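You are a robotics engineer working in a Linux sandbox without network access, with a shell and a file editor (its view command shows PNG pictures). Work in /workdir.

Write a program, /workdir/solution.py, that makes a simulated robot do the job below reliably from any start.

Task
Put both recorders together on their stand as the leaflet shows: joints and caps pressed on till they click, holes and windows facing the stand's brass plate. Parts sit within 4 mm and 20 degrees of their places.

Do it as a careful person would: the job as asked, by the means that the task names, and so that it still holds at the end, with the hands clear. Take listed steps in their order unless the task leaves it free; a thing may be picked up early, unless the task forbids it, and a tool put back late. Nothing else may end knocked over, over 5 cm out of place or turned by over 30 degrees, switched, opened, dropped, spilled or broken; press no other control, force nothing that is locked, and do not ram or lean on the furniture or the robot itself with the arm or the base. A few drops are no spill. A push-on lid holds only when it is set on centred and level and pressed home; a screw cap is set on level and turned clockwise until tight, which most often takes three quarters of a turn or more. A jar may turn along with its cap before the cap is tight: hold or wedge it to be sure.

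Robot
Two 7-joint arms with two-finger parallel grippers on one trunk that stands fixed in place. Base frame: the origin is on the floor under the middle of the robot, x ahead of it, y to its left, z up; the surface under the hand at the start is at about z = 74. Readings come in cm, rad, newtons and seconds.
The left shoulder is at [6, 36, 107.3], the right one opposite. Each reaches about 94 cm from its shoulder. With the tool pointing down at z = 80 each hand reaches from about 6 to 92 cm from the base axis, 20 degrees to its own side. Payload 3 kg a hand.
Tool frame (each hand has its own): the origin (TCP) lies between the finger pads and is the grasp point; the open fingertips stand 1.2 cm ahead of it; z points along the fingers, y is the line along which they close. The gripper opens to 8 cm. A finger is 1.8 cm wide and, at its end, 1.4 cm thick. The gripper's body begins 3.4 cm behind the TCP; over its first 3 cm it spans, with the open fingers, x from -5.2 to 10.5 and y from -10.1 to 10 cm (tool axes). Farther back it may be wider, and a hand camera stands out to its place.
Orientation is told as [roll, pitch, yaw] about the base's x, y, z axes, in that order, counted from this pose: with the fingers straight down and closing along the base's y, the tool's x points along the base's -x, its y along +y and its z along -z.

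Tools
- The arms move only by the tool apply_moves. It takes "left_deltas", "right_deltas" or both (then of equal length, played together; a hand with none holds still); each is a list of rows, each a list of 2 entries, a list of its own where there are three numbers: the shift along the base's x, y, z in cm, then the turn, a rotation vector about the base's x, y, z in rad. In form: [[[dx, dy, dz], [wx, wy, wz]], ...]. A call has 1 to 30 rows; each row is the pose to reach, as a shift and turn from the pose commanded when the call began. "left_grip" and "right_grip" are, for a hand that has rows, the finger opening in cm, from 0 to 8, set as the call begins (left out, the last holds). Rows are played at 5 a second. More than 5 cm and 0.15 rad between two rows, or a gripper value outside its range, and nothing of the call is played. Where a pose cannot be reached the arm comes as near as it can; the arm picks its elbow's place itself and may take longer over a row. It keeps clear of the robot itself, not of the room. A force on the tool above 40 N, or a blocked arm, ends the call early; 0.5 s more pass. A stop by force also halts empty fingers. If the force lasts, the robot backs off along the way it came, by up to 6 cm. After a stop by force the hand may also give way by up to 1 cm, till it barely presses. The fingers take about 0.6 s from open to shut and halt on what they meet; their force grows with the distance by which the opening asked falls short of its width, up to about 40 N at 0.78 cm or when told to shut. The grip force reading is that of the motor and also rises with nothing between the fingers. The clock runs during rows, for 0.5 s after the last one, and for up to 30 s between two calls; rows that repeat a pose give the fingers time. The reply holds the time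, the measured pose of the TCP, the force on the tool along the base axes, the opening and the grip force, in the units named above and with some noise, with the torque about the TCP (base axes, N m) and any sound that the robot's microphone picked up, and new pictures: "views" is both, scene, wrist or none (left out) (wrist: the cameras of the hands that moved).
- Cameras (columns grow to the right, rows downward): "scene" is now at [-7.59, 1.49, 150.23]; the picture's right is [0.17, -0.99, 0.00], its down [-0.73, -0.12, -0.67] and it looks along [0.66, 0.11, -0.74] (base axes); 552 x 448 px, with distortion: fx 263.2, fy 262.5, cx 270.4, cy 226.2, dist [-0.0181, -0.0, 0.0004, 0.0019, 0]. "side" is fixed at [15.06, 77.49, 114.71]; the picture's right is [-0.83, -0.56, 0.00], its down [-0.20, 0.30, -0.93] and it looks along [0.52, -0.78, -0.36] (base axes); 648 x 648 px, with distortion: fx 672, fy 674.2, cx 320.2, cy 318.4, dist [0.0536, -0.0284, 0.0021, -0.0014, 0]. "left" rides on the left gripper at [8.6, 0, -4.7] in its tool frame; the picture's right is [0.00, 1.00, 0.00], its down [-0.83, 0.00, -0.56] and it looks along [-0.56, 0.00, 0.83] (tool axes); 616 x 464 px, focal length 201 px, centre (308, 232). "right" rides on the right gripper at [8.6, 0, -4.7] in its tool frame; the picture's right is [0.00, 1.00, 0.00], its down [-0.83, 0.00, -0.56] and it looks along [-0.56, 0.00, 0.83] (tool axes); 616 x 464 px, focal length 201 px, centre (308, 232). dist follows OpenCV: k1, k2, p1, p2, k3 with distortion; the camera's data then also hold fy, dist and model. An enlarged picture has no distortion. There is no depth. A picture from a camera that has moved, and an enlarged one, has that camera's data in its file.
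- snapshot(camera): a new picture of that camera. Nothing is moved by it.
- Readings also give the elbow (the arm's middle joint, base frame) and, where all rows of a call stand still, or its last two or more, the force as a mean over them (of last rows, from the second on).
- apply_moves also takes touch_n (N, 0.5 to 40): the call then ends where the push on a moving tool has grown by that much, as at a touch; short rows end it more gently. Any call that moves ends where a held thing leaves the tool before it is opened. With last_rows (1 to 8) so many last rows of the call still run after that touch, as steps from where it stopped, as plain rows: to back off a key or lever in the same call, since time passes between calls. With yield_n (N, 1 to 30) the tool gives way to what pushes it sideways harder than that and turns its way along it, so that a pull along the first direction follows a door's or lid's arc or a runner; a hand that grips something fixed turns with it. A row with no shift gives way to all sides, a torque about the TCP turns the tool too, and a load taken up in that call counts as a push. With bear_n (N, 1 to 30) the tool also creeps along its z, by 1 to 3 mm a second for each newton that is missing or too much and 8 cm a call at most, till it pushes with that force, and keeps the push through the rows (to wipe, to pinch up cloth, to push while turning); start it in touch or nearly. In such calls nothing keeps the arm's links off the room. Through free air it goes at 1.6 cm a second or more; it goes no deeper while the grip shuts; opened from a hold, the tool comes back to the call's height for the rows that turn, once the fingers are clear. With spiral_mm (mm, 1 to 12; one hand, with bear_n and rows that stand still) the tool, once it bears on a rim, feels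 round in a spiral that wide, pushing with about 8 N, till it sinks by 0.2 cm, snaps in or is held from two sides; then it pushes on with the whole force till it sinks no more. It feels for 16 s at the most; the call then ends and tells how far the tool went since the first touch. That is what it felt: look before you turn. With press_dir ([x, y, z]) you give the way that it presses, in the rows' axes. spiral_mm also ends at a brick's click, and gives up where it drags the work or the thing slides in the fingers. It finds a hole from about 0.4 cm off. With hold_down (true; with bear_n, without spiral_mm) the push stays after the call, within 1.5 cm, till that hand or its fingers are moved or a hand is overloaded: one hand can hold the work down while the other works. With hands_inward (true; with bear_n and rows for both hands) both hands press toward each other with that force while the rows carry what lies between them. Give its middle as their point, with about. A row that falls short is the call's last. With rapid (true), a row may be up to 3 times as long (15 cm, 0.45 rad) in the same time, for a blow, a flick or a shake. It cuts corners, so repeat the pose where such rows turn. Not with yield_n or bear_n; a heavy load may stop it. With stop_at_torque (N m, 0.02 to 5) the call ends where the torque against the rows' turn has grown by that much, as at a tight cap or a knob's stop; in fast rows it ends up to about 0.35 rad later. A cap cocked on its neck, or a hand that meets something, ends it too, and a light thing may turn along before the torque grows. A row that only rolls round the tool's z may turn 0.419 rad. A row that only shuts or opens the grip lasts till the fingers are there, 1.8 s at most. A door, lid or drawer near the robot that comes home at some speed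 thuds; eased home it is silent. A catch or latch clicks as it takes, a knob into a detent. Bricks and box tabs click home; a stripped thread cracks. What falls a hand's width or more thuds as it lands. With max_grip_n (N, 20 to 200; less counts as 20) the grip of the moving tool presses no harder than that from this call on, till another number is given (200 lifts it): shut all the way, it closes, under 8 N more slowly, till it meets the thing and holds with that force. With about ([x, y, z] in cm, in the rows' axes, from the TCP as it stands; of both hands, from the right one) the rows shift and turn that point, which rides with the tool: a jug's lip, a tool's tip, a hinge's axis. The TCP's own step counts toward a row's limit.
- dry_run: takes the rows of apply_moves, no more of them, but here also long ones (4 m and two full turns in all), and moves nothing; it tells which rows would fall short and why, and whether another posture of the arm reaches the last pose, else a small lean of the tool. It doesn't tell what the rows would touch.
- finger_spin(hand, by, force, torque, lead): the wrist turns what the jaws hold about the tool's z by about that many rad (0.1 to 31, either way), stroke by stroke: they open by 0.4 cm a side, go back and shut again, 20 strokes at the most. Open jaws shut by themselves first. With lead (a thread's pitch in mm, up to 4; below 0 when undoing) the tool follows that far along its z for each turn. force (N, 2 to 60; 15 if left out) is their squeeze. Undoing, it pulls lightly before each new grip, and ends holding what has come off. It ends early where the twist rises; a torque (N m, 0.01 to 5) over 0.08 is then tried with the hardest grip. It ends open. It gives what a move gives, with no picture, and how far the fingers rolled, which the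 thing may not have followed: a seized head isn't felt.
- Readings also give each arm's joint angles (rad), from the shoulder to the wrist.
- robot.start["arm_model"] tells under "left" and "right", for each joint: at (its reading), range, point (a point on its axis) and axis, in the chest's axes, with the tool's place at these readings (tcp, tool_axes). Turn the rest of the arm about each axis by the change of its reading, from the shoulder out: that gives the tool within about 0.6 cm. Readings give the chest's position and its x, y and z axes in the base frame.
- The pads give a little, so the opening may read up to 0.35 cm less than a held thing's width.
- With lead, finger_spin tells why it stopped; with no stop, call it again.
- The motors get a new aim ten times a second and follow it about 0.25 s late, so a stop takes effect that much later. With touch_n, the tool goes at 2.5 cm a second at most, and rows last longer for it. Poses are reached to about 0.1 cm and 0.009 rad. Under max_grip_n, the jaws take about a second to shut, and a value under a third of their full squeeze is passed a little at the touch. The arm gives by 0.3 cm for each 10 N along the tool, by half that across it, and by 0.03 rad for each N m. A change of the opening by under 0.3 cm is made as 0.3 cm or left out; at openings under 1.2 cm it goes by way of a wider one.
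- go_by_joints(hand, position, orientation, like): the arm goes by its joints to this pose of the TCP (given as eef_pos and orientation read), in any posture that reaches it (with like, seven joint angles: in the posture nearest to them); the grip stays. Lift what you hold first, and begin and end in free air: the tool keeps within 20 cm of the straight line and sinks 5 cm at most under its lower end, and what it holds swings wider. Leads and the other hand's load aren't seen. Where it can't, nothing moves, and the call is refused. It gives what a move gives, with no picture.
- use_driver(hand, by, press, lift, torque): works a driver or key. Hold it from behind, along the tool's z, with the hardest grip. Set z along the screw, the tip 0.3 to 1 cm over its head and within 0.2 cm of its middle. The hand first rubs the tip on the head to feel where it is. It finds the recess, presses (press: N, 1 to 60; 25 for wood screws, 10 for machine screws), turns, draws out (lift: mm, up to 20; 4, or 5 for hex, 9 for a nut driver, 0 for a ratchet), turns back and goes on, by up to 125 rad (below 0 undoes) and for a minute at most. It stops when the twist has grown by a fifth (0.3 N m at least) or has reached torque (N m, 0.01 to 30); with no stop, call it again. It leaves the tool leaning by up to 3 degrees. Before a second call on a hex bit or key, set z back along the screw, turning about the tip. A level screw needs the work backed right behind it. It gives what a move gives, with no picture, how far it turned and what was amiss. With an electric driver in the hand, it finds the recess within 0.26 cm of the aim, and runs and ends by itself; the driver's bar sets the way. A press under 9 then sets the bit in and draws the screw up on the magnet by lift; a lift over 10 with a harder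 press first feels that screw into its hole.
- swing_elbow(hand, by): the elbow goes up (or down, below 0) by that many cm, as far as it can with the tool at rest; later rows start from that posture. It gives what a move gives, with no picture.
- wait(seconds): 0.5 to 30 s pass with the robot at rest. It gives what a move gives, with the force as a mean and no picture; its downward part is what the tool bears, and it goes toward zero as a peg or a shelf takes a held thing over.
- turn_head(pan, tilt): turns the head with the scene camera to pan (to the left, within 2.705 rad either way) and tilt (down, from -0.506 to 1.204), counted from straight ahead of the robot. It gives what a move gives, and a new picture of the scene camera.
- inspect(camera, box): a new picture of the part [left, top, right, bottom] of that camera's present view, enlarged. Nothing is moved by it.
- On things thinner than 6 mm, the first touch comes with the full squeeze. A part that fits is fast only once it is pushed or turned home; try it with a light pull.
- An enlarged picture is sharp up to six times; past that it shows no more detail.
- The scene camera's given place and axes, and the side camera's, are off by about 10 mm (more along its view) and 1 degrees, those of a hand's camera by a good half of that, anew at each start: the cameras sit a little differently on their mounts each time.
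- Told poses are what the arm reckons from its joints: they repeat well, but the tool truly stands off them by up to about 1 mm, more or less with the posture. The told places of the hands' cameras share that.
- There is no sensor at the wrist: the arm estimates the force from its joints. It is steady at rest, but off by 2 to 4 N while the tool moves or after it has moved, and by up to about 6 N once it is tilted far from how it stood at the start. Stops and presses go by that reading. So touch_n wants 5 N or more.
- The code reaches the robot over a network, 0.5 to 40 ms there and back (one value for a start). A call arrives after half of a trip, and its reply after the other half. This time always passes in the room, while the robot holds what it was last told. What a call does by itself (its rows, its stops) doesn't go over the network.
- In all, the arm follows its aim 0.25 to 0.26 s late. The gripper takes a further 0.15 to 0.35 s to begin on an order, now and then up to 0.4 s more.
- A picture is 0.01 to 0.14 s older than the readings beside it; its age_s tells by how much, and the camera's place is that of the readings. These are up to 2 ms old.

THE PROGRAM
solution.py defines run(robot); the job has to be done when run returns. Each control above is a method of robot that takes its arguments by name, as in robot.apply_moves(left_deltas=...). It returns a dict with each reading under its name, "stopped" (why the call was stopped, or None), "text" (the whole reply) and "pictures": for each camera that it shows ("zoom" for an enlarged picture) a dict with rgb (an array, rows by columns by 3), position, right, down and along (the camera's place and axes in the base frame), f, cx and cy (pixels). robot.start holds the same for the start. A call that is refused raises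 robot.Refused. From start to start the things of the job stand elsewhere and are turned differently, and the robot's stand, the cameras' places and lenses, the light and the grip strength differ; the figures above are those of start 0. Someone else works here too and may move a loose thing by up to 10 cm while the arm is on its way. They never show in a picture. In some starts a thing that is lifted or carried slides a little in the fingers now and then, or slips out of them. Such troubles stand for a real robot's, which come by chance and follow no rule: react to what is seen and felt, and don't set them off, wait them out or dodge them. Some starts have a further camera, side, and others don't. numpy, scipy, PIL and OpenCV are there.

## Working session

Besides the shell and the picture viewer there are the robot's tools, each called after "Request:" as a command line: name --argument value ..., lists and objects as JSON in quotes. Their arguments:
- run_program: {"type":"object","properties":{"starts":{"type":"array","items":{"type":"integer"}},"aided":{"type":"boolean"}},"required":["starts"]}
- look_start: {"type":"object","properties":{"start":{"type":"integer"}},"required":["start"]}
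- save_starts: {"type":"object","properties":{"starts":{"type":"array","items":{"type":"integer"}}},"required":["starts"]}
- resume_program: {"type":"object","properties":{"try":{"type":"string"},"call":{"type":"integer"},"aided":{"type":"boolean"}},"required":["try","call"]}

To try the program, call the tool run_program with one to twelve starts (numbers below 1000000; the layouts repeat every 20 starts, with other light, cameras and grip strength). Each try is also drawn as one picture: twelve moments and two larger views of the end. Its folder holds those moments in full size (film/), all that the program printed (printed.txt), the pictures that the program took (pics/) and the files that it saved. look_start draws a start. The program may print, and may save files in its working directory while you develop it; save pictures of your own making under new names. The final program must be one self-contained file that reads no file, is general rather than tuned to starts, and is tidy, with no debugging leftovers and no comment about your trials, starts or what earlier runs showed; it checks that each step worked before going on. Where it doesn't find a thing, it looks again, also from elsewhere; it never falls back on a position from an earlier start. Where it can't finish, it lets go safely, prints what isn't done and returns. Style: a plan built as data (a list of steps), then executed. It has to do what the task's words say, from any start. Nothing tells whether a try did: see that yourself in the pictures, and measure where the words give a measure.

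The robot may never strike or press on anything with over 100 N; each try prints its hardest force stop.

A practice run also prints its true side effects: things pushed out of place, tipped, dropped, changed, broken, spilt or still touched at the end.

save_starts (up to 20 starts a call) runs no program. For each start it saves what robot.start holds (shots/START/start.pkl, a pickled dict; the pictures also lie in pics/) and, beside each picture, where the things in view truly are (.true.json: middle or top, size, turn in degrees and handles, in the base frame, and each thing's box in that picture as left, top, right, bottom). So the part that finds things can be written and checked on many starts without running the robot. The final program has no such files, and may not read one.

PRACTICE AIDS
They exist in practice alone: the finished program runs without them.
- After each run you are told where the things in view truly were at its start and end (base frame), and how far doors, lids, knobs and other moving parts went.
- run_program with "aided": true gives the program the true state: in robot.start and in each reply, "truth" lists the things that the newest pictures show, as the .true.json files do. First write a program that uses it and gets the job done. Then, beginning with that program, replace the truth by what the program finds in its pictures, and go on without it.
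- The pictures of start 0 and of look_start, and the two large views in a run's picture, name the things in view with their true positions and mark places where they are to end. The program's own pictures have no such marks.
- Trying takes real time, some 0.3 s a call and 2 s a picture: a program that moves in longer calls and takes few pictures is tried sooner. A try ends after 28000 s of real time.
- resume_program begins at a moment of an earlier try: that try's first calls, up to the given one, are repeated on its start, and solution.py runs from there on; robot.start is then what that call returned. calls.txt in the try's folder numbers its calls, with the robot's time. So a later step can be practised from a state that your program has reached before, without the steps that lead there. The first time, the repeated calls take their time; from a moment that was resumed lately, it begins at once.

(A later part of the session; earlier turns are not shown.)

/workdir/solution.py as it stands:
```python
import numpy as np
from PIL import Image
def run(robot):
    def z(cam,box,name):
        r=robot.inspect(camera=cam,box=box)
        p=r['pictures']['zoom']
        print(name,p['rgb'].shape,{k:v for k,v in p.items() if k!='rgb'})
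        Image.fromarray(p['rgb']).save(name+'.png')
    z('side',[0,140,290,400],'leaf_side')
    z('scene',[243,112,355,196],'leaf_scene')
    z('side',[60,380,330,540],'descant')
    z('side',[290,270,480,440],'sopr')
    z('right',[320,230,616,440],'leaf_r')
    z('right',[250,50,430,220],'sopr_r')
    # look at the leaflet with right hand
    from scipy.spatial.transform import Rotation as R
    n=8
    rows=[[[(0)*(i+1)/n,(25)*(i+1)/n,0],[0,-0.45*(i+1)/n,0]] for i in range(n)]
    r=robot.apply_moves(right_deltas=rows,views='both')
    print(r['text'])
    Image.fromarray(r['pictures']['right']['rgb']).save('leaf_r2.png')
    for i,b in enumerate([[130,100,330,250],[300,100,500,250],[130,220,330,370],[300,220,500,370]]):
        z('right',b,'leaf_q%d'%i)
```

```bash
cd /workdir/dev; cat > xlib.py <<'E'
"""experiment helpers"""
import numpy as np, pickle, json
from scipy.spatial.transform import Rotation as Rot
from PIL import Image
np.set_printoptions(precision=3,suppress=True,linewidth=160)
R0=np.diag([-1.,1,-1])
def rot(ax,a):
    a=np.asarray(a,float); c,s=np.cos(a),np.sin(a); m=np.zeros(a.shape+(3,3)); i,j=(ax+1)%3,(ax+2)%3
    m[...,ax,ax]=1; m[...,i,i]=c; m[...,j,j]=c; m[...,i,j]=-s; m[...,j,i]=s; return m
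def T(R=np.eye(3),p=(0,0,0)):
    m=np.eye(4); m[:3,:3]=R; m[:3,3]=p; return m
SG={'left':-1,'right':1}; SH={'left':np.array([6,36,107.3]),'right':np.array([6,-36,107.3])}
LO=np.array([-2.862,-1.727,-2.862,.105,-2.862,-.576,-3.647]); HI=np.array([2.862,1.727,2.862,3.036,2.862,3.124,2.077])
UP=np.array([8.25,0,31.6]); FO=np.array([-8.25,0,38.4]); HA=np.array([-8.8,0,20.7])
def fk(h,q):
    q=np.asarray(q,float); s=SG[h]
    R3=rot(2,s*q[...,0])@rot(1,q[...,1])@rot(2,s*q[...,2]); R4=R3@rot(1,q[...,3]); R6=R4@rot(2,s*q[...,4])@rot(1,q[...,5])
    E=SH[h]+R3@UP; W=E+R4@FO
    return W+R6@HA, R6@rot(2,s*q[...,6]), E, W
def ik(h,P,n=48):
    s=SG[h]; q7=np.linspace(LO[6],HI[6],n+2)[1:-1]
    R6=P[:3,:3]@rot(2,-s*q7); d=SH[h]-(P[:3,3]-R6@HA); D=np.linalg.norm(d,axis=1); d6=np.einsum('nji,nj->ni',R6,d)
    a,b=np.linalg.norm(UP),np.linalg.norm(FO); out=[]
    with np.errstate(invalid='ignore'):
        q4=np.arccos((D*D-a*a-b*b)/(2*a*b))+np.arctan2(UP[0],UP[2])-np.arctan2(FO[0],FO[2])
        v=-(rot(1,-q4)@UP)-FO
        for k in (1,-1):
            q6=-np.arctan2(d6[:,0],d6[:,2])+k*np.arccos(v[:,2]/np.hypot(d6[:,0],d6[:,2])); q6=(q6+1.8)%(2*np.pi)-1.8
            u=np.einsum('nij,nj->ni',rot(1,q6),d6); a5=np.arctan2(0,v[:,0])-np.arctan2(u[:,1],u[:,0]); a5=(a5+np.pi)%(2*np.pi)-np.pi
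            R3=R6@rot(1,-q6)@rot(2,-a5)@rot(1,-q4)
            for m in (1,-1):
                q2=m*np.arccos(R3[:,2,2]); a1=np.arctan2(m*R3[:,1,2],m*R3[:,0,2]); a3=np.arctan2(m*R3[:,2,1],-m*R3[:,2,0])
                out.append(np.c_[s*a1,q2,s*a3,q4,s*a5,q6,q7])
        q=np.vstack(out)
        return q[((q>LO)&(q<HI)).all(1)]
def margin(q): return np.minimum(q-LO,HI-q).min(-1)
def tool(z,x,p):
    z=np.array(z,float); z/=np.linalg.norm(z); x=np.array(x,float); x-=z*(x@z); x/=np.linalg.norm(x)
    return T(np.c_[x,np.cross(z,x),z],p)
def rpy(R): return Rot.from_matrix(R@R0).as_euler('xyz')
class Bot:
    def __init__(s,robot): s.r=robot; s.last=dict(robot.start); s.log=[]
    def call(s,name,**k):
        r=getattr(s.r,name)(**k)
        if 'left_eef_pos' in r: s.last=r
        return r
    def pose(s,h): return T(Rot.from_euler('xyz',s.last[h+'_orientation']).as_matrix()@R0,s.last[h+'_eef_pos'])
    def q(s,h): return np.array(s.last[h+'_joint angles'])
    def show(s,h,tag=''):
        r=s.last
        extra=[l for l in r['text'].split('\n') if not l.startswith(('left_','right_','chest','head','clock','left joints','right joints'))]
        print(tag,'t',r['clock'],r[h+'_eef_pos'],r[h+'_orientation'],'F',r[h+'_force'],'M',r[h+'_moment'],'gap',r[h+'_finger_gap'],r[h+'_grip_force'],r['stopped'],extra)
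    def move(s,h,P,step=3.,turn=.12,grip=None,hold=0,**k):
        while 1:
            C=s.pose(h); d=P[:3,3]-C[:3,3]; w=Rot.from_matrix(P[:3,:3]@C[:3,:3].T).as_rotvec()
            n=max(1,int(np.ceil(max(np.linalg.norm(d)/step,np.linalg.norm(w)/turn))))
            rows=[[list(d*i/n),list(w*i/n)] for i in range(1,n+1)]; rows+=[rows[-1]]*hold
            a={h+'_deltas':rows[:30]}
            if grip is not None: a[h+'_grip']=grip
            r=s.call('apply_moves',**a,**k)
            if len(rows)<=30 or r['stopped']: return r
    def shift(s,h,d,**k):
        P=s.pose(h); P[:3,3]+=d; return s.move(h,P,**k)
    def grip(s,h,g,n=4,**k): return s.call('apply_moves',**{h+'_deltas':[[[0,0,0],[0,0,0]]]*n,h+'_grip':g},**k)
    def goj(s,h,P,q=None):
        if q is None:
            Q=ik(h,P,200); c=np.linalg.norm(Q-s.q(h),axis=1)+2*np.maximum(0,.4-margin(Q))*5+np.maximum(0,115-fk(h,Q)[2][:,2])*.1; q=Q[c.argmin()]
        r=s.call('go_by_joints',hand=h,position=list(P[:3,3]),orientation=list(rpy(P[:3,:3])),like=list(q))
        print('goj',q,'->',s.q(h),'err',s.pose(h)[:3,3]-P[:3,3],Rot.from_matrix(s.pose(h)[:3,:3]@P[:3,:3].T).as_rotvec(),r['stopped'],'t',r['clock'])
        return r
    def keep(s,p,name,h=None):
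        p=dict(p); p['name']=name; p['read']={k:v for k,v in s.last.items() if k not in('pictures','text','arm_model')}
        Image.fromarray(p['rgb']).save(name+'.png'); pickle.dump(p,open(name+'.pkl','wb')); return p
    def snap(s,cam,name): return s.keep(s.call('snapshot',camera=cam)['pictures'][cam],name)
    def zoom(s,cam,X,half,name):
        """enlarged picture about the point X, half a width in cm"""
        if cam in SG:
            P=s.pose(cam)@T(np.array([[0,-.8266,-.5628],[1,0,0],[0,-.5628,.8266]]),[8.6,0,-4.75]); c=np.linalg.inv(P)[:3]@np.r_[X,1]; f,cx,cy,W,H=201.1,308,232,616,464
        else:
            p=s.cams[cam]; c=np.array([p['right'],p['down'],p['along']])@(X-p['position']); f,cx,cy=p['f'],p['cx'],p['cy']; H,W=p['rgb'].shape[:2]
        u,v,r=cx+f*c[0]/c[2],cy+f*c[1]/c[2],min(f*half/c[2],W/2)
        rv=r*H/W; u=np.clip(u,r,W-r); v=np.clip(v,rv,H-rv)
        return s.keep(s.call('inspect',camera=cam,box=[int(u-r),int(v-rv),int(u+r),int(v+rv)])['pictures']['zoom'],name)
def lookpose(X,dirn,dist,up):
    """tool pose whose camera looks at X along dirn from dist; the tool's x leans to up"""
    a=np.array(dirn,float); a/=np.linalg.norm(a); u=np.array(up,float); u-=a*(u@a); u/=np.linalg.norm(u)
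    C=T(np.c_[np.cross(-u,a),-u,a],np.array(X)-a*dist)
    return C@np.linalg.inv(T(np.array([[0,-.8266,-.5628],[1,0,0],[0,-.5628,.8266]]),[8.6,0,-4.75]))
E
python3 - <<'E'
from xlib import *
st=pickle.load(open('../shots/0/start.pkl','rb'))
for h in SG:
    q=np.array(st[h+'_joint angles']); p,R,E,W=fk(h,q); print(p,rpy(R),E,st[h+'_eef_pos'])
    Q=ik(h,T(R,p)); print(len(Q),np.abs(fk(h,Q)[0]-p).max(),np.abs(fk(h,Q)[1]-R).max(),Q[np.linalg.norm(Q-q,axis=1).argmin()])
# azimuth range for side grasps
for p in ([52,-5,95],[62,5,95],[70,5,88],[80.4,.8,88],[80.4,.8,100],[75,0,108]):
  for tilt in (0,30,60):
    for cam in (1,-1):
      s=''
      for az in range(-180,180,10):
        a,t=np.radians([az,tilt]); z=[np.cos(a)*np.cos(t),np.sin(a)*np.cos(t),-np.sin(t)]
        ok=[(margin(ik(h,tool(z,[0,0,cam],p)))>.15).any() for h in('left','right')]
        s+='.LRB'[ok[0]+2*ok[1]]
      print(p,tilt,'up  ' if cam>0 else 'down',s)
E
```

```text
[ 42.215  30.417 102.69 ] [-0.002  0.001  0.002] [ -2.295  36.103 138.888] [42.23, 30.39, 102.73]
31 2.842170943040401e-14 4.0852737859253807e-16 [ 0.022 -0.514  0.13   2.698  0.08   0.957  0.091]
[ 66.286 -18.112 102.557] [-0.     0.001 -0.001] [ 22.185 -31.747 135.346] [66.29, -18.13, 102.59]
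23 4.263256414560601e-14 7.927686285214008e-16 [ 0.135  0.286  0.168  1.813 -0.054  1.048  0.325]
[52, -5, 95] 0 up   RLLLLLLBBBBBBRRBBBBBBLLBBBBRRRRRRRRR
[52, -5, 95] 0 down RLLLLLLLBBBBBRRLLBBRR.LBBBBRRRRRRRRR
[52, -5, 95] 30 up   BBBBBBBBBBBBBBBBBBBBBBBBBBBBBRRRRRRR
[52, -5, 95] 30 down BBBBBBBBBBBBBBBBBBBBBBBBBBBBRRRRRRRR
[52, -5, 95] 60 up   BBBBBBBBBBBBBBBBBBBBBBBBBBBBBBBBBBBB
[52, -5, 95] 60 down BBBBBBBBBBBBBBBBBBBBBBBBBBBBBBBBBBBB
[62, 5, 95] 0 up   ...LLLLLLLLBBBBRRBBBBLLBBBBBRRRRR...
[62, 5, 95] 0 down ...LLLLLLLLBBBR..LBBR..BBBBBRRRRR...
[62, 5, 95] 30 up   ..LLLLLLLLBBBBBBBBBBBBBBBBBBBRRRRR..
[62, 5, 95] 30 down ..LLLLLLLLBBBBBBBBBBBBBBBBBBRRRRRR..
[62, 5, 95] 60 up   BBLLLLBBBBBBBBBBBBBBBBBBBBBBBBBBBBBB
[62, 5, 95] 60 down BBLLLLLBLBBBBBBBBBBBBBBBBBBBBBBBBBBB
[70, 5, 88] 0 up   ......LLLLLLLBBBBBBBBBBBBBRRRRR.....
[70, 5, 88] 0 down ......LLLLLLLLL.LLBBRR.RRRRRRRR.....
[70, 5, 88] 30 up   .....LLLLLLLBBBBBBBBBBBBBBBRRRR.....
[70, 5, 88] 30 down .....LLLLLLLBBBBBBBBBBBBBBBRRRR.....
[70, 5, 88] 60 up   .LLLLLLLLLLBBBBBBBBBBBBBBBBBBBRRR...
[70, 5, 88] 60 down .LLLLLLLLLLBBBBBBBBBBBBBBBBBRRRRR...
[80.4, 0.8, 88] 0 up   .........LLLLLBBBBBBBBBRRRRR........
[80.4, 0.8, 88] 0 down .........LLLLLL.LLBRR.RRRRRR........
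[80.4, 0.8, 88] 30 up   ........LLLLLLBBBBBBBBBBRRRRR.......
[80.4, 0.8, 88] 30 down ........LLLLLLBBBBBBBBBBRRRRR.......
[80.4, 0.8, 88] 60 up   ........LLLLLLBBBBBBBBBBRRRR........
[80.4, 0.8, 88] 60 down ........LLLLLLBBBBBBBBBBRRRR........
[80.4, 0.8, 100] 0 up   ........LLLLLLBRRBBBLLBBRRRRR.......
[80.4, 0.8, 100] 0 down ........LLLLLLBR.LBR.LBBRRRRR.......
[80.4, 0.8, 100] 30 up   ........LLLLLBBBBBBBBBBBRRRRR.......
[80.4, 0.8, 100] 30 down ........LLLLLBBBBBBBBBBBRRRRR.......
[80.4, 0.8, 100] 60 up   .........LLLLLBBBBBBBBBRRRRR........
[80.4, 0.8, 100] 60 down .........LLLLLBBBBBBBBBRRRRR........
[75, 0, 108] 0 up   .......LLLLLBBRRRBBBLLLBBRRRRR......
[75, 0, 108] 0 down .......LLLLLBBRRRBBBLLLBBRRRRR......
[75, 0, 108] 30 up   .......LLLLLBBBBBBBBBBBBBRRRRR......
[75, 0, 108] 30 down .......LLLLLBBBBBBBBBBBBBRRRRR......
[75, 0, 108] 60 up   .......LLLLLBBBBBBBBBBBBBRRRRR......
[75, 0, 108] 60 down .......LLLLLBBBBBBBBBBBBBRRRRR......
```

```bash
cd /workdir; cat > dev/e1.py <<'E'
def run(robot):
    import sys,os
    print(os.getcwd(),os.path.exists('/workdir/dev/xlib.py'),sys.version)
    b=Bot(robot); b.cams=robot.start['pictures']
    tr={t['name']:t for t in robot.start['truth']}
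    print(robot.start['truth'][0])
    def look(h,name,X,dirn,dist,half,up=(-1,0,0)):
        X=np.array(X,float); P=lookpose(X,dirn,dist,up)
        try: b.goj(h,P)
        except Exception as e: print(name,'refused',e); return
        b.call('wait',seconds=.5)
        b.snap(h,name+'_full'); b.zoom(h,X,half,name)
    c=lambda n: tr[n]['centre']
    look('right','cb_top',c('cream body joint'),[0.15,0,-1],22,12)
    b.zoom('right',np.array(c('cream body joint'))+[-5,0,0],5.5,'cb_top_a'); b.zoom('right',np.array(c('cream body joint'))+[5,0,0],5.5,'cb_top_b')
    look('right','ch_top',c('cream head joint'),[0.1,0,-1],20,6.5)
    look('right','cc_top',c('cream mouthpiece cap'),[0.1,0,-1],18,4)
    look('right','bc_top',c('brown mouthpiece cap'),[0.1,0,-1],18,4)
    look('right','st_top',c('recorder stand'),[0.1,0,-1],26,14)
    look('right','st_obl',c('recorder stand'),[0.7,0.55,-.7],26,12,up=(0,0,1))
    look('right','ch_end',np.array(c('cream head joint'))-[4,0,0],[1,0,-.7],22,5,up=(0,0,1))
    look('right','cb_end',np.array(c('cream body joint'))-[8,0,0],[1,0,-.7],22,5,up=(0,0,1))
    b.goj('right',tool([0,0,-1],[-1,0,0],[50,-30,100]))
    look('left','bb_top',c('brown body joint'),[0.15,0,-1],22,13)
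    b.zoom('left',np.array(c('brown body joint'))+[-5,0,0],5.5,'bb_top_a'); b.zoom('left',np.array(c('brown body joint'))+[5,0,0],5.5,'bb_top_b')
    look('left','bh_top',c('brown head joint'),[0.1,0,-1],20,8.5)
    look('left','bf_top',c('brown foot joint'),[0.05,0,-1],20,4)
    look('left','bf_obl',c('brown foot joint'),[0.3,-1,-.8],22,5,up=(0,0,1))
    look('left','bh_end',np.array(c('brown head joint'))-[5,0,0],[1,0,-.8],22,5,up=(0,0,1))
    b.goj('left',tool([0,0,-1],[-1,0,0],[45,30,100]))
    for g in (8,4,2,0):
        b.grip('left',g); b.show('left'); b.snap('left','fing%d'%g)
E
cat dev/xlib.py dev/e1.py > solution.py
```

```text
(no output)
```

Request:
run_program --starts '[0]' --aided true

```text
start 0: the program ran to its end; ended at 48 s after 59 calls; force stops 3, the hardest at 120 N; side effects: none; picture: runs/004_start0/film.png
truly, at the start (base frame, cm): recorder stand middle [56.7, 8.6, 76.9], turned -55.0 degrees; cream body joint middle [63.3, -22.5, 76.4], turned -89.0 degrees; brown foot joint middle [52.2, 27.3, 77.5], turned -106.0 degrees; cream head joint middle [67.1, -11.4, 76.4], turned -89.0 degrees; cream mouthpiece cap middle [73.1, -7.1, 75.7], turned 98.0 degrees; brown body joint middle [63.4, 38.9, 76.6], turned -94.0 degrees; brown head joint middle [67.5, 29.6, 76.7], turned -93.0 degrees; brown mouthpiece cap middle [56.6, -7.2, 76.0], turned 46.0 degrees; sopranino parts board middle [63.3, -16.5, 75.2], turned -89.0 degrees; descant parts board middle [63.4, 34.4, 75.3], turned -94.0 degrees; recorder leaflet middle [92.3, 7.3, 87.3], turned -83.0 degrees
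truly, at the end (base frame, cm): recorder stand middle [56.7, 8.6, 76.9], turned -55.0 degrees; cream body joint middle [63.3, -22.5, 76.4], turned -89.0 degrees; brown foot joint middle [52.2, 27.3, 77.5], turned -106.0 degrees; cream head joint middle [67.1, -11.4, 76.4], turned -89.0 degrees; cream mouthpiece cap middle [73.1, -7.1, 75.7], turned 98.0 degrees; brown body joint middle [63.4, 38.9, 76.6], turned -94.0 degrees; brown head joint middle [67.5, 29.6, 76.7], turned -93.0 degrees; brown mouthpiece cap middle [56.6, -7.2, 76.0], turned 46.0 degrees; sopranino parts board middle [63.3, -16.5, 75.2], turned -89.0 degrees; descant parts board middle [63.4, 34.4, 75.3], turned -94.0 degrees; closet door middle [32.7, -61.6, 105.6], slid to 88.0 (shut 0.0, open 88.0)
truly, parts that move: closet door slides from 0 (shut) to 880 (open) mm: 880 at the start, 880 to 880 on the way, 880 at the end
79] err [ 9.868  2.754 -2.986] [ 1.7   -0.012 -2.372] stopped (right hand): the force on the tool passed its limit at 120 N (the readings are from after the stop); the commanded pose is now the measured one t 14.7
goj [ 1.283  0.703 -0.396  2.474 -2.184  1.348  0.141] -> [ 0.867  0.901 -0.049  1.424 -0.586  1.543  0.618] err [ 4.705 10.81   1.405] [ 1.398 -0.424 -1.65 ] stopped (right hand): the force on the tool passed its limit at 43 N (the readings are from after the stop); the commanded pose is now the measured one t 17.4
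cb_end refused it found no way there; nothing moved
goj [ 0.649 -0.244 -0.511  2.505 -0.157  0.856  0.254] -> [ 0.663 -0.25  -0.527  2.51  -0.161  0.852  0.255] err [-0.03 -0.05 -0.01] [ 0.005 -0.004  0.   ] None t 21.4
goj [-0.054  0.612  0.014  1.58  -0.026  1.399 -0.03 ] -> [-0.026  0.614 -0.021  1.576 -0.007  1.403 -0.045] err [ 0.007 -0.01   0.015] [-0.002  0.001 -0.004] None t 23.9
goj [0.07  0.868 0.023 1.192 0.025 1.578 0.084] -> [0.07  0.867 0.024 1.194 0.024 1.576 0.082] err [ 0.024 -0.02  -0.009] [-0.002 -0.002 -0.001] None t 27.2
goj [0.124 0.439 0.023 1.915 0.069 1.331 0.112] -> [0.096 0.435 0.052 1.922 0.058 1.323 0.12 ] err [-0.029  0.     0.039] [-0.002 -0.007  0.001] None t 30.5
goj [-0.539  0.645 -0.038  2.285  1.292  1.595  0.197] -> [-0.534  0.646 -0.044  2.285  1.295  1.599  0.195] err [0.004 0.025 0.032] [-0.002 -0.001  0.002] None t 34.3
goj [-1.3    1.168  0.83   2.767  2.593  1.469 -0.942] -> [-0.679  0.738  0.127  2.37   1.531  1.566 -0.017] err [-0.275  7.28  -1.424] [-0.027 -0.172 -1.023] stopped (left hand): the force on the tool passed its limit at 40 N (the readings are from after the stop); the commanded pose is now the measured one t 37.1
goj [-0.65  -0.519  0.806  2.637  0.461  0.934 -0.201] -> [-0.602 -0.496  0.761  2.641  0.422  0.918 -0.169] err [ 0.02 -0.02 -0.04] [ 0.002 -0.002  0.004] None t 41.3
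 t 42.7 [45.01, 29.99, 99.94] [0.0, -0.002, 0.004] F [-1.4, 0.4, 1.0] M [-0.07, -0.11, -0.03] gap 8.0 0.0 None ['stops so far: 3, the hardest at 120 N']
 t 44.6 [45.01, 30.0, 99.98] [0.0, -0.002, 0.004] F [-1.5, 0.6, 0.4] M [-0.07, -0.08, -0.12] gap 4.0 0.1 None ['stops so far: 3, the hardest at 120 N']
 t 46.5 [45.01, 30.0, 99.98] [0.0, -0.002, 0.004] F [-1.7, 0.4, 0.6] M [-0.05, -0.1, -0.11] gap 1.98 0.0 None ['stops so far: 3, the hardest at 120 N']
 t 48.2 [45.01, 30.0, 99.98] [0.0, -0.002, 0.004] F [-1.6, 0.6, 0.5] M [-0.08, -0.07, -0.11] gap 0.0 30.8 None ['stops so far: 3, the hardest at 120 N']
```

```bash
cd /workdir/runs/004_start0; head -12 printed.txt | cut -c1-420; cat > /workdir/dev/mont.py <<'E'
import sys
from PIL import Image, ImageDraw
def mont(files,out,cols=3,w=616,h=464):
    W=Image.new('RGB',(cols*w,((len(files)+cols-1)//cols)*h))
    for i,f in enumerate(files):
        im=Image.open(f).convert('RGB'); im.thumbnail((w,h),Image.LANCZOS); ImageDraw.Draw(im).text((3,3),f.split('/')[-1],fill=(255,255,0)); W.paste(im,((i%cols)*w,(i//cols)*h))
    W.save(out)
if __name__=='__main__':
    c,w=map(int,sys.argv[1].split('x')); mont(sys.argv[2:],'/tmp/a.png',c,w,int(w*464/616))
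E
python3 /workdir/dev/mont.py 3x616 cb_top_a.png cb_top_b.png ch_top.png bb_top_a.png bb_top_b.png bh_top.png bf_top.png bf_obl.png st_top.png
```

```text
/workdir/runs/004_start0 True 3.13.15 (main, Aug  5 2026, 12:25:43) [GCC 15.3.0]
{'name': 'recorder stand', 'centre': [56.7, 8.6, 76.9], 'size': [20.0, 9.0, 5.8], 'yaw': -55.0, 'tilt': 0, 'foot_top_z': [74.0, 79.8]}
goj [0.118 0.653 0.098 1.52  0.031 1.41  0.197] -> [0.143 0.649 0.066 1.525 0.051 1.407 0.188] err [-0.053  0.05  -0.035] [ 0.002 -0.002 -0.003] None t 1.4
goj [0.251 1.056 0.134 0.873 0.047 1.688 0.34 ] -> [0.265 1.058 0.106 0.867 0.068 1.693 0.328] err [-0.006  0.03   0.031] [0.002 0.001 0.002] None t 5.0
cc_top refused attempt to get argmin of an empty sequence
goj [0.306 0.735 0.154 1.521 0.107 1.347 0.397] -> [0.312 0.735 0.145 1.518 0.113 1.349 0.391] err [0.015 0.02  0.051] [0.002 0.001 0.002] None t 8.2
goj [0.485 0.938 0.236 0.949 0.11  1.668 0.653] -> [0.503 0.934 0.204 0.953 0.131 1.667 0.642] err [-0.059  0.04  -0.059] [-0.002 -0.     0.002] None t 11.2
goj [ 2.222  1.182 -1.012  2.561 -2.57   1.054  0.881] -> [ 0.834  0.949 -0.021  1.316 -0.457  1.587  0.679] err [ 9.868  2.754 -2.986] [ 1.7   -0.012 -2.372] stopped (right hand): the force on the tool passed its limit at 120 N (the readings are from after the stop); the commanded pose is now the measured one t 14.7
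goj [ 1.283  0.703 -0.396  2.474 -2.184  1.348  0.141] -> [ 0.867  0.901 -0.049  1.424 -0.586  1.543  0.618] err [ 4.705 10.81   1.405] [ 1.398 -0.424 -1.65 ] stopped (right hand): the force on the tool passed its limit at 43 N (the readings are from after the stop); the commanded pose is now the measured one t 17.4
cb_end refused it found no way there; nothing moved
goj [ 0.649 -0.244 -0.511  2.505 -0.157  0.856  0.254] -> [ 0.663 -0.25  -0.527  2.51  -0.161  0.852  0.255] err [-0.03 -0.05 -0.01] [ 0.005 -0.004  0.   ] None t 21.4
goj [-0.054  0.612  0.014  1.58  -0.026  1.399 -0.03 ] -> [-0.026  0.614 -0.021  1.576 -0.007  1.403 -0.045] err [ 0.007 -0.01   0.015] [-0.002  0.001 -0.004] None t 23.9
```

View /tmp/a.png

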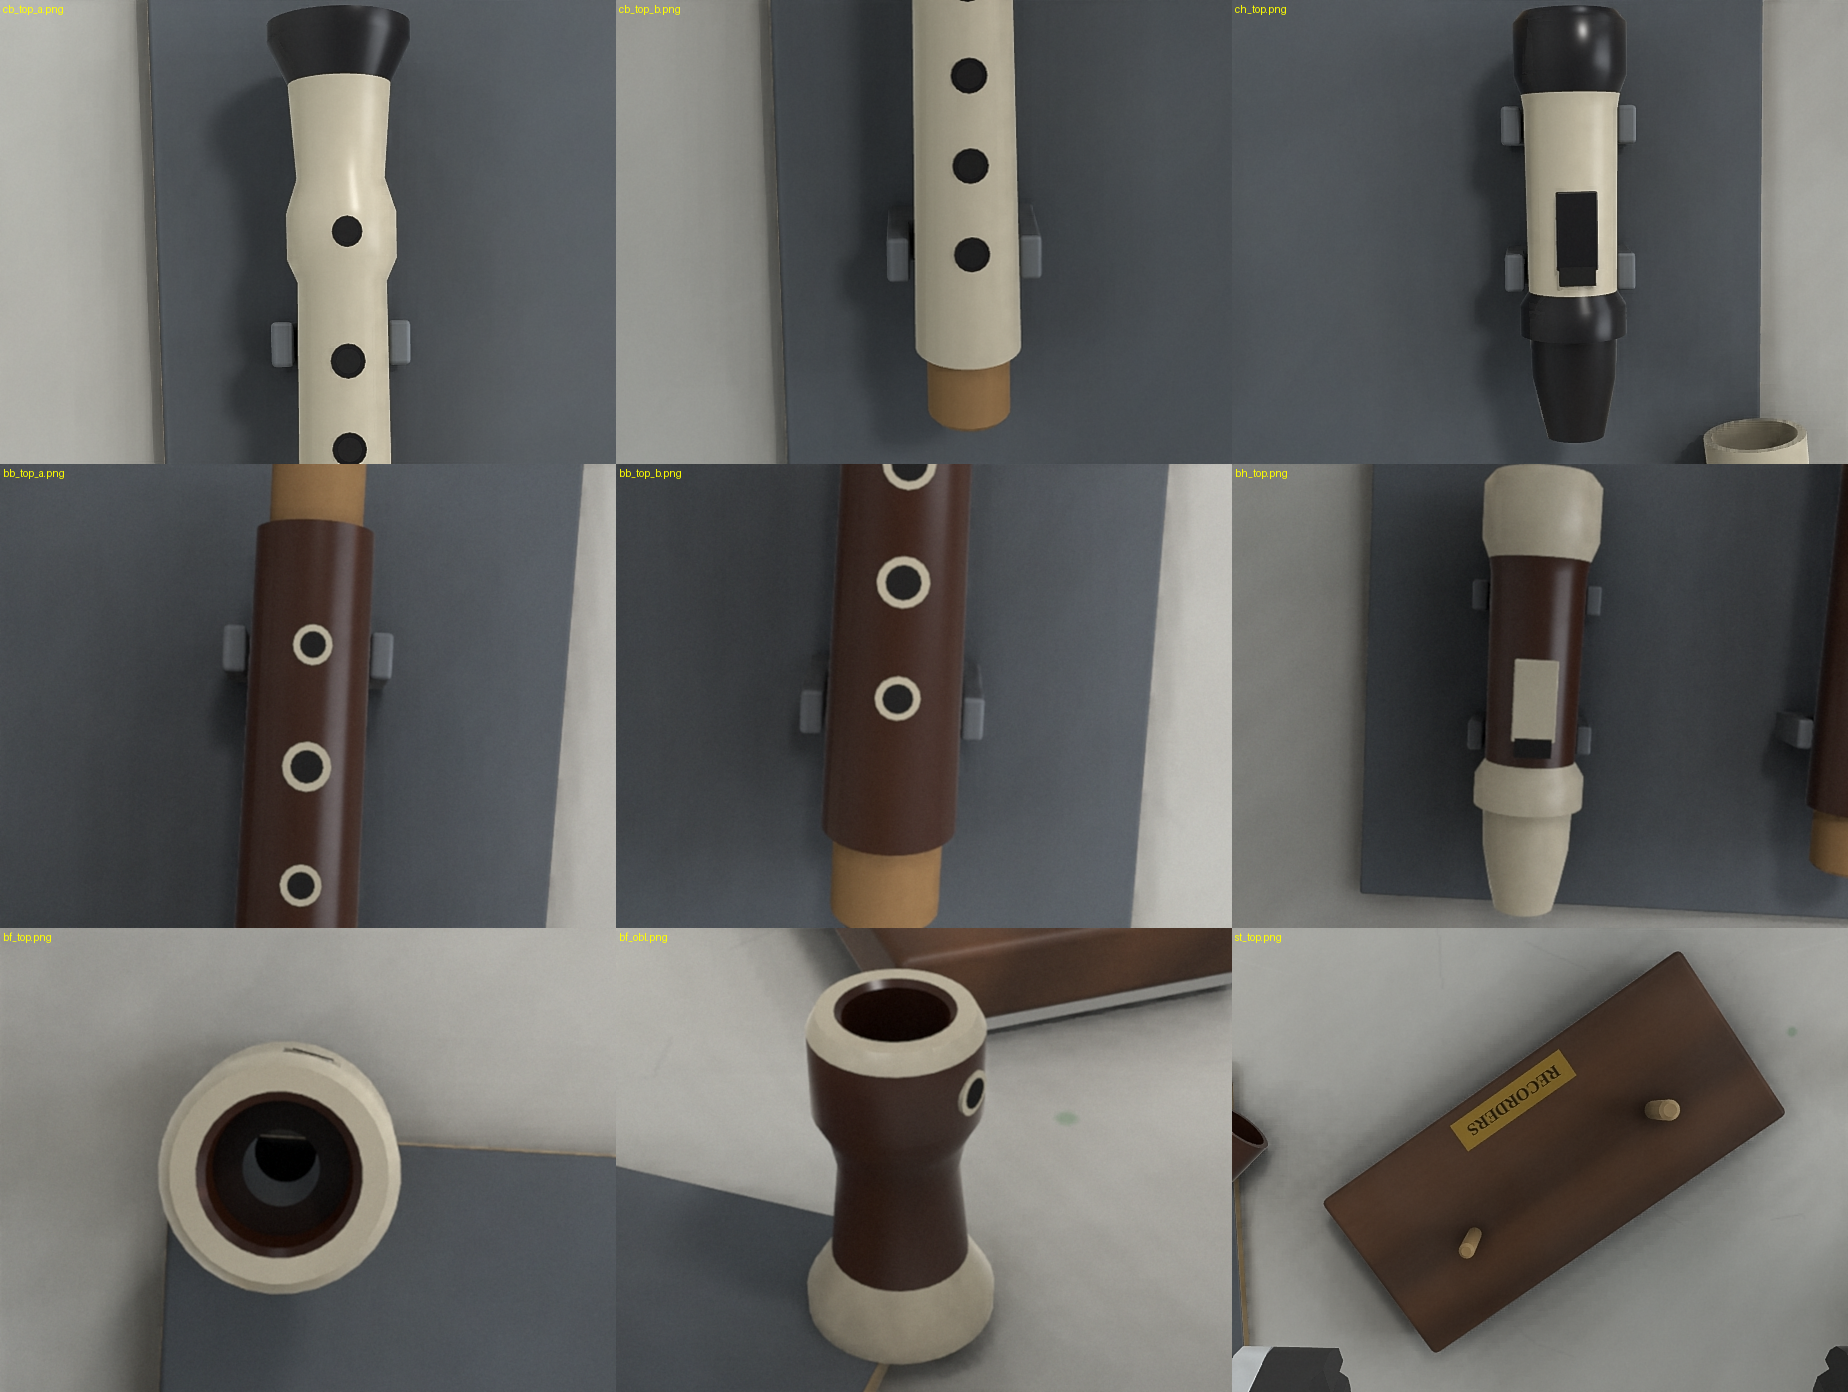

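```bash
cd /workdir/runs/004_start0; ls film; cat calls.txt | grep -n go_by; python3 /workdir/dev/mont.py 3x560 film/03* film/04* film/09* st_obl_full.png ch_end_full.png bh_end_full.png; cd /workdir/dev; python3 -c "
from xlib import *
for h,q in [('right',[ 0.834,0.949,-0.021,1.316,-0.457,1.587,0.679]),('right',[0.867,0.901,-0.049,1.424,-0.586,1.543,0.618]),('left',[-0.679,0.738,0.127,2.37,1.531,1.566,-0.017])]: print(*fk(h,q))"
```

```text
00_0s.png
01_6s.png
02_11s.png
03_11s.png
04_17s.png
05_24s.png
06_30s.png
07_36s.png
08_41s.png
09_41s.png
10_47s.png
11_48s.png
1:1 1.4 s go_by_joints
7:7 5.0 s go_by_joints
11:11 8.2 s go_by_joints
15:15 11.2 s go_by_joints
19:19 14.7 s go_by_joints
23:23 17.4 s go_by_joints
27:27 21.4 s go_by_joints
28:28 23.9 s go_by_joints
34:34 27.2 s go_by_joints
38:38 30.5 s go_by_joints
42:42 34.3 s go_by_joints
46:46 37.1 s go_by_joints
50:50 41.3 s go_by_joints
[53.799  1.246 81.154] [[-0.943 -0.325 -0.068]
 [-0.172  0.653 -0.738]
 [ 0.284 -0.684 -0.672]] [ 26.615 -13.535 119.002] [ 50.534  11.734 100.782]
[54.465 -0.654 81.825] [[-0.911 -0.407  0.06 ]
 [-0.291  0.534 -0.794]
 [ 0.292 -0.741 -0.605]] [ 25.649 -13.475 120.458] [ 48.771  10.982 100.213]
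[49.149 36.934 80.116] [[-0.09  -0.851  0.517]
 [ 0.037 -0.522 -0.852]
 [ 0.995 -0.058  0.079]] [ 27.913  52.341 125.172] [37.782 54.985 87.248]
```

View /tmp/a.png

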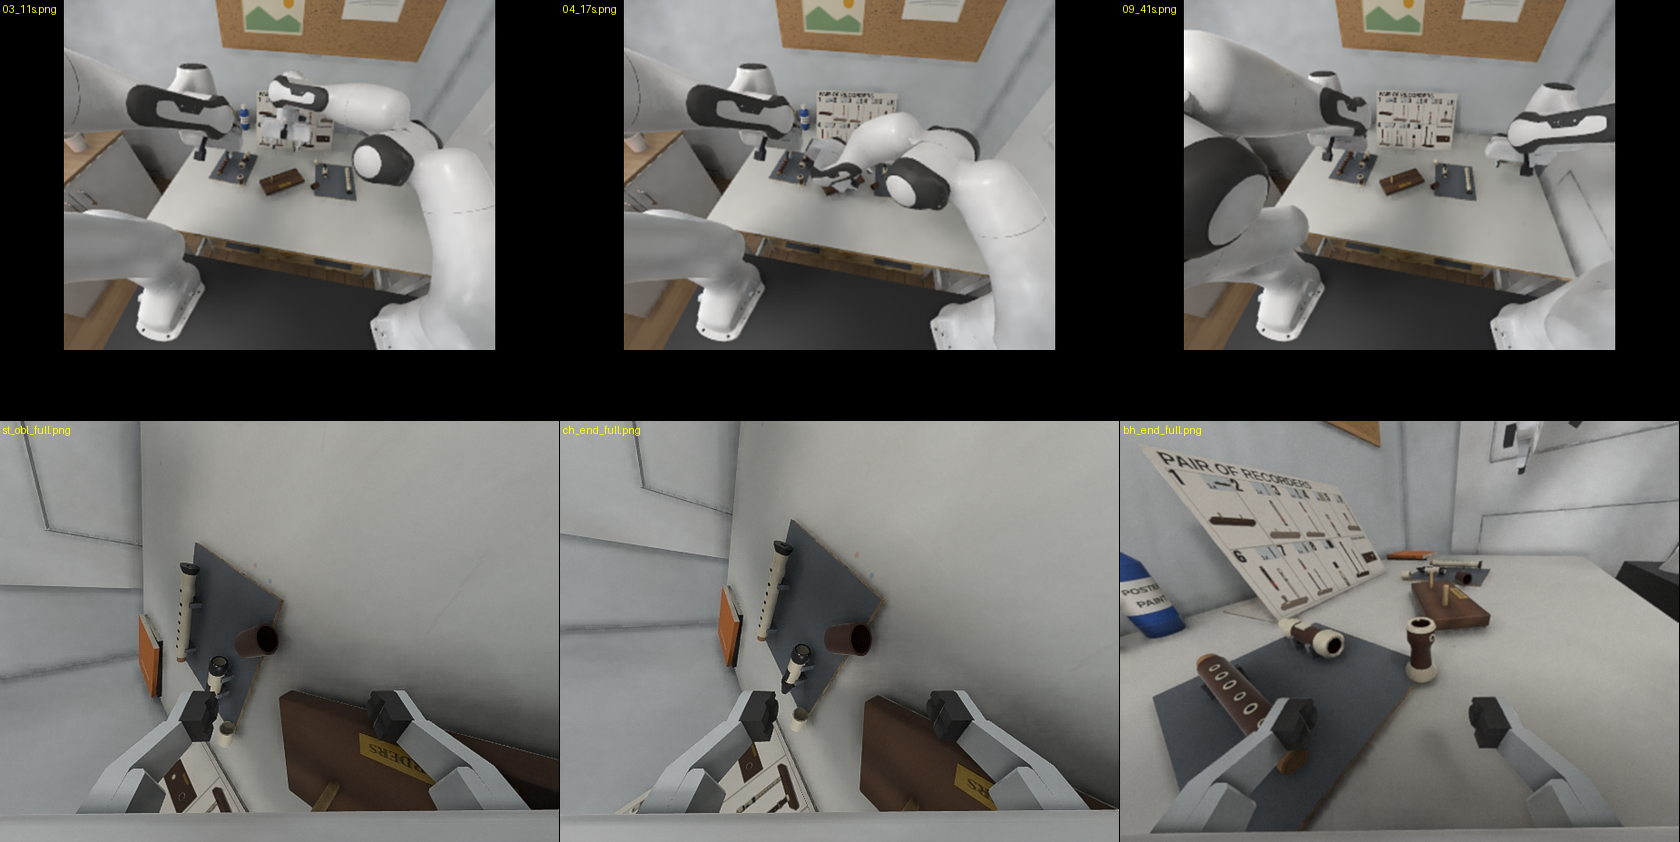

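```bash
cd /workdir/dev; cat > rect.py <<'E'
from xlib import *
import cv2
def proj(p,X):
    c=(X-p['position'])@np.array([p['right'],p['down'],p['along']]).T
    return np.stack([p['cx']+p['f']*c[...,0]/c[...,2],p['cy']+p['f']*c[...,1]/c[...,2]],-1)
def rect(p,c,ang,L,Wd,s=90):
    a=np.array([np.cos(ang),np.sin(ang),0]); b=np.array([-a[1],a[0],0])
    u,v=np.meshgrid(np.arange(int(L*s))/s-L/2,np.arange(int(Wd*s))/s-Wd/2)
    uv=proj(p,np.array(c)+u[...,None]*a+v[...,None]*b).astype(np.float32)-.5
    return cv2.remap(p['rgb'],uv[...,0],uv[...,1],cv2.INTER_CUBIC)
L=lambda n: pickle.load(open('../runs/004_start0/'+n+'.pkl','rb'))
if __name__=='__main__':
  rows=[]
  for names,c,ang in [(['cb_top','cb_top_a','cb_top_b'],[63.3,-22.5,76.4],1),(['ch_top'],[67.1,-11.4,76.4],1),(['bb_top','bb_top_a','bb_top_b'],[63.4,38.9,76.6],-4),(['bh_top'],[67.5,29.6,76.7],-3)]:
    im=None
    for n in names:
        r=rect(L(n),c,np.radians(ang),20.5,4.)
        if im is None: im=r
        else: m=cv2.erode((r.sum(2)>0).astype(np.uint8),np.ones((9,9)))>0; im[m]=r[m]
    im=(255*(im/255.)**.7).astype(np.uint8)
    rows.append(im)
  Image.fromarray(np.vstack(rows)).save('/tmp/a.png')
E
python3 rect.py
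```

```text
(no output)
```

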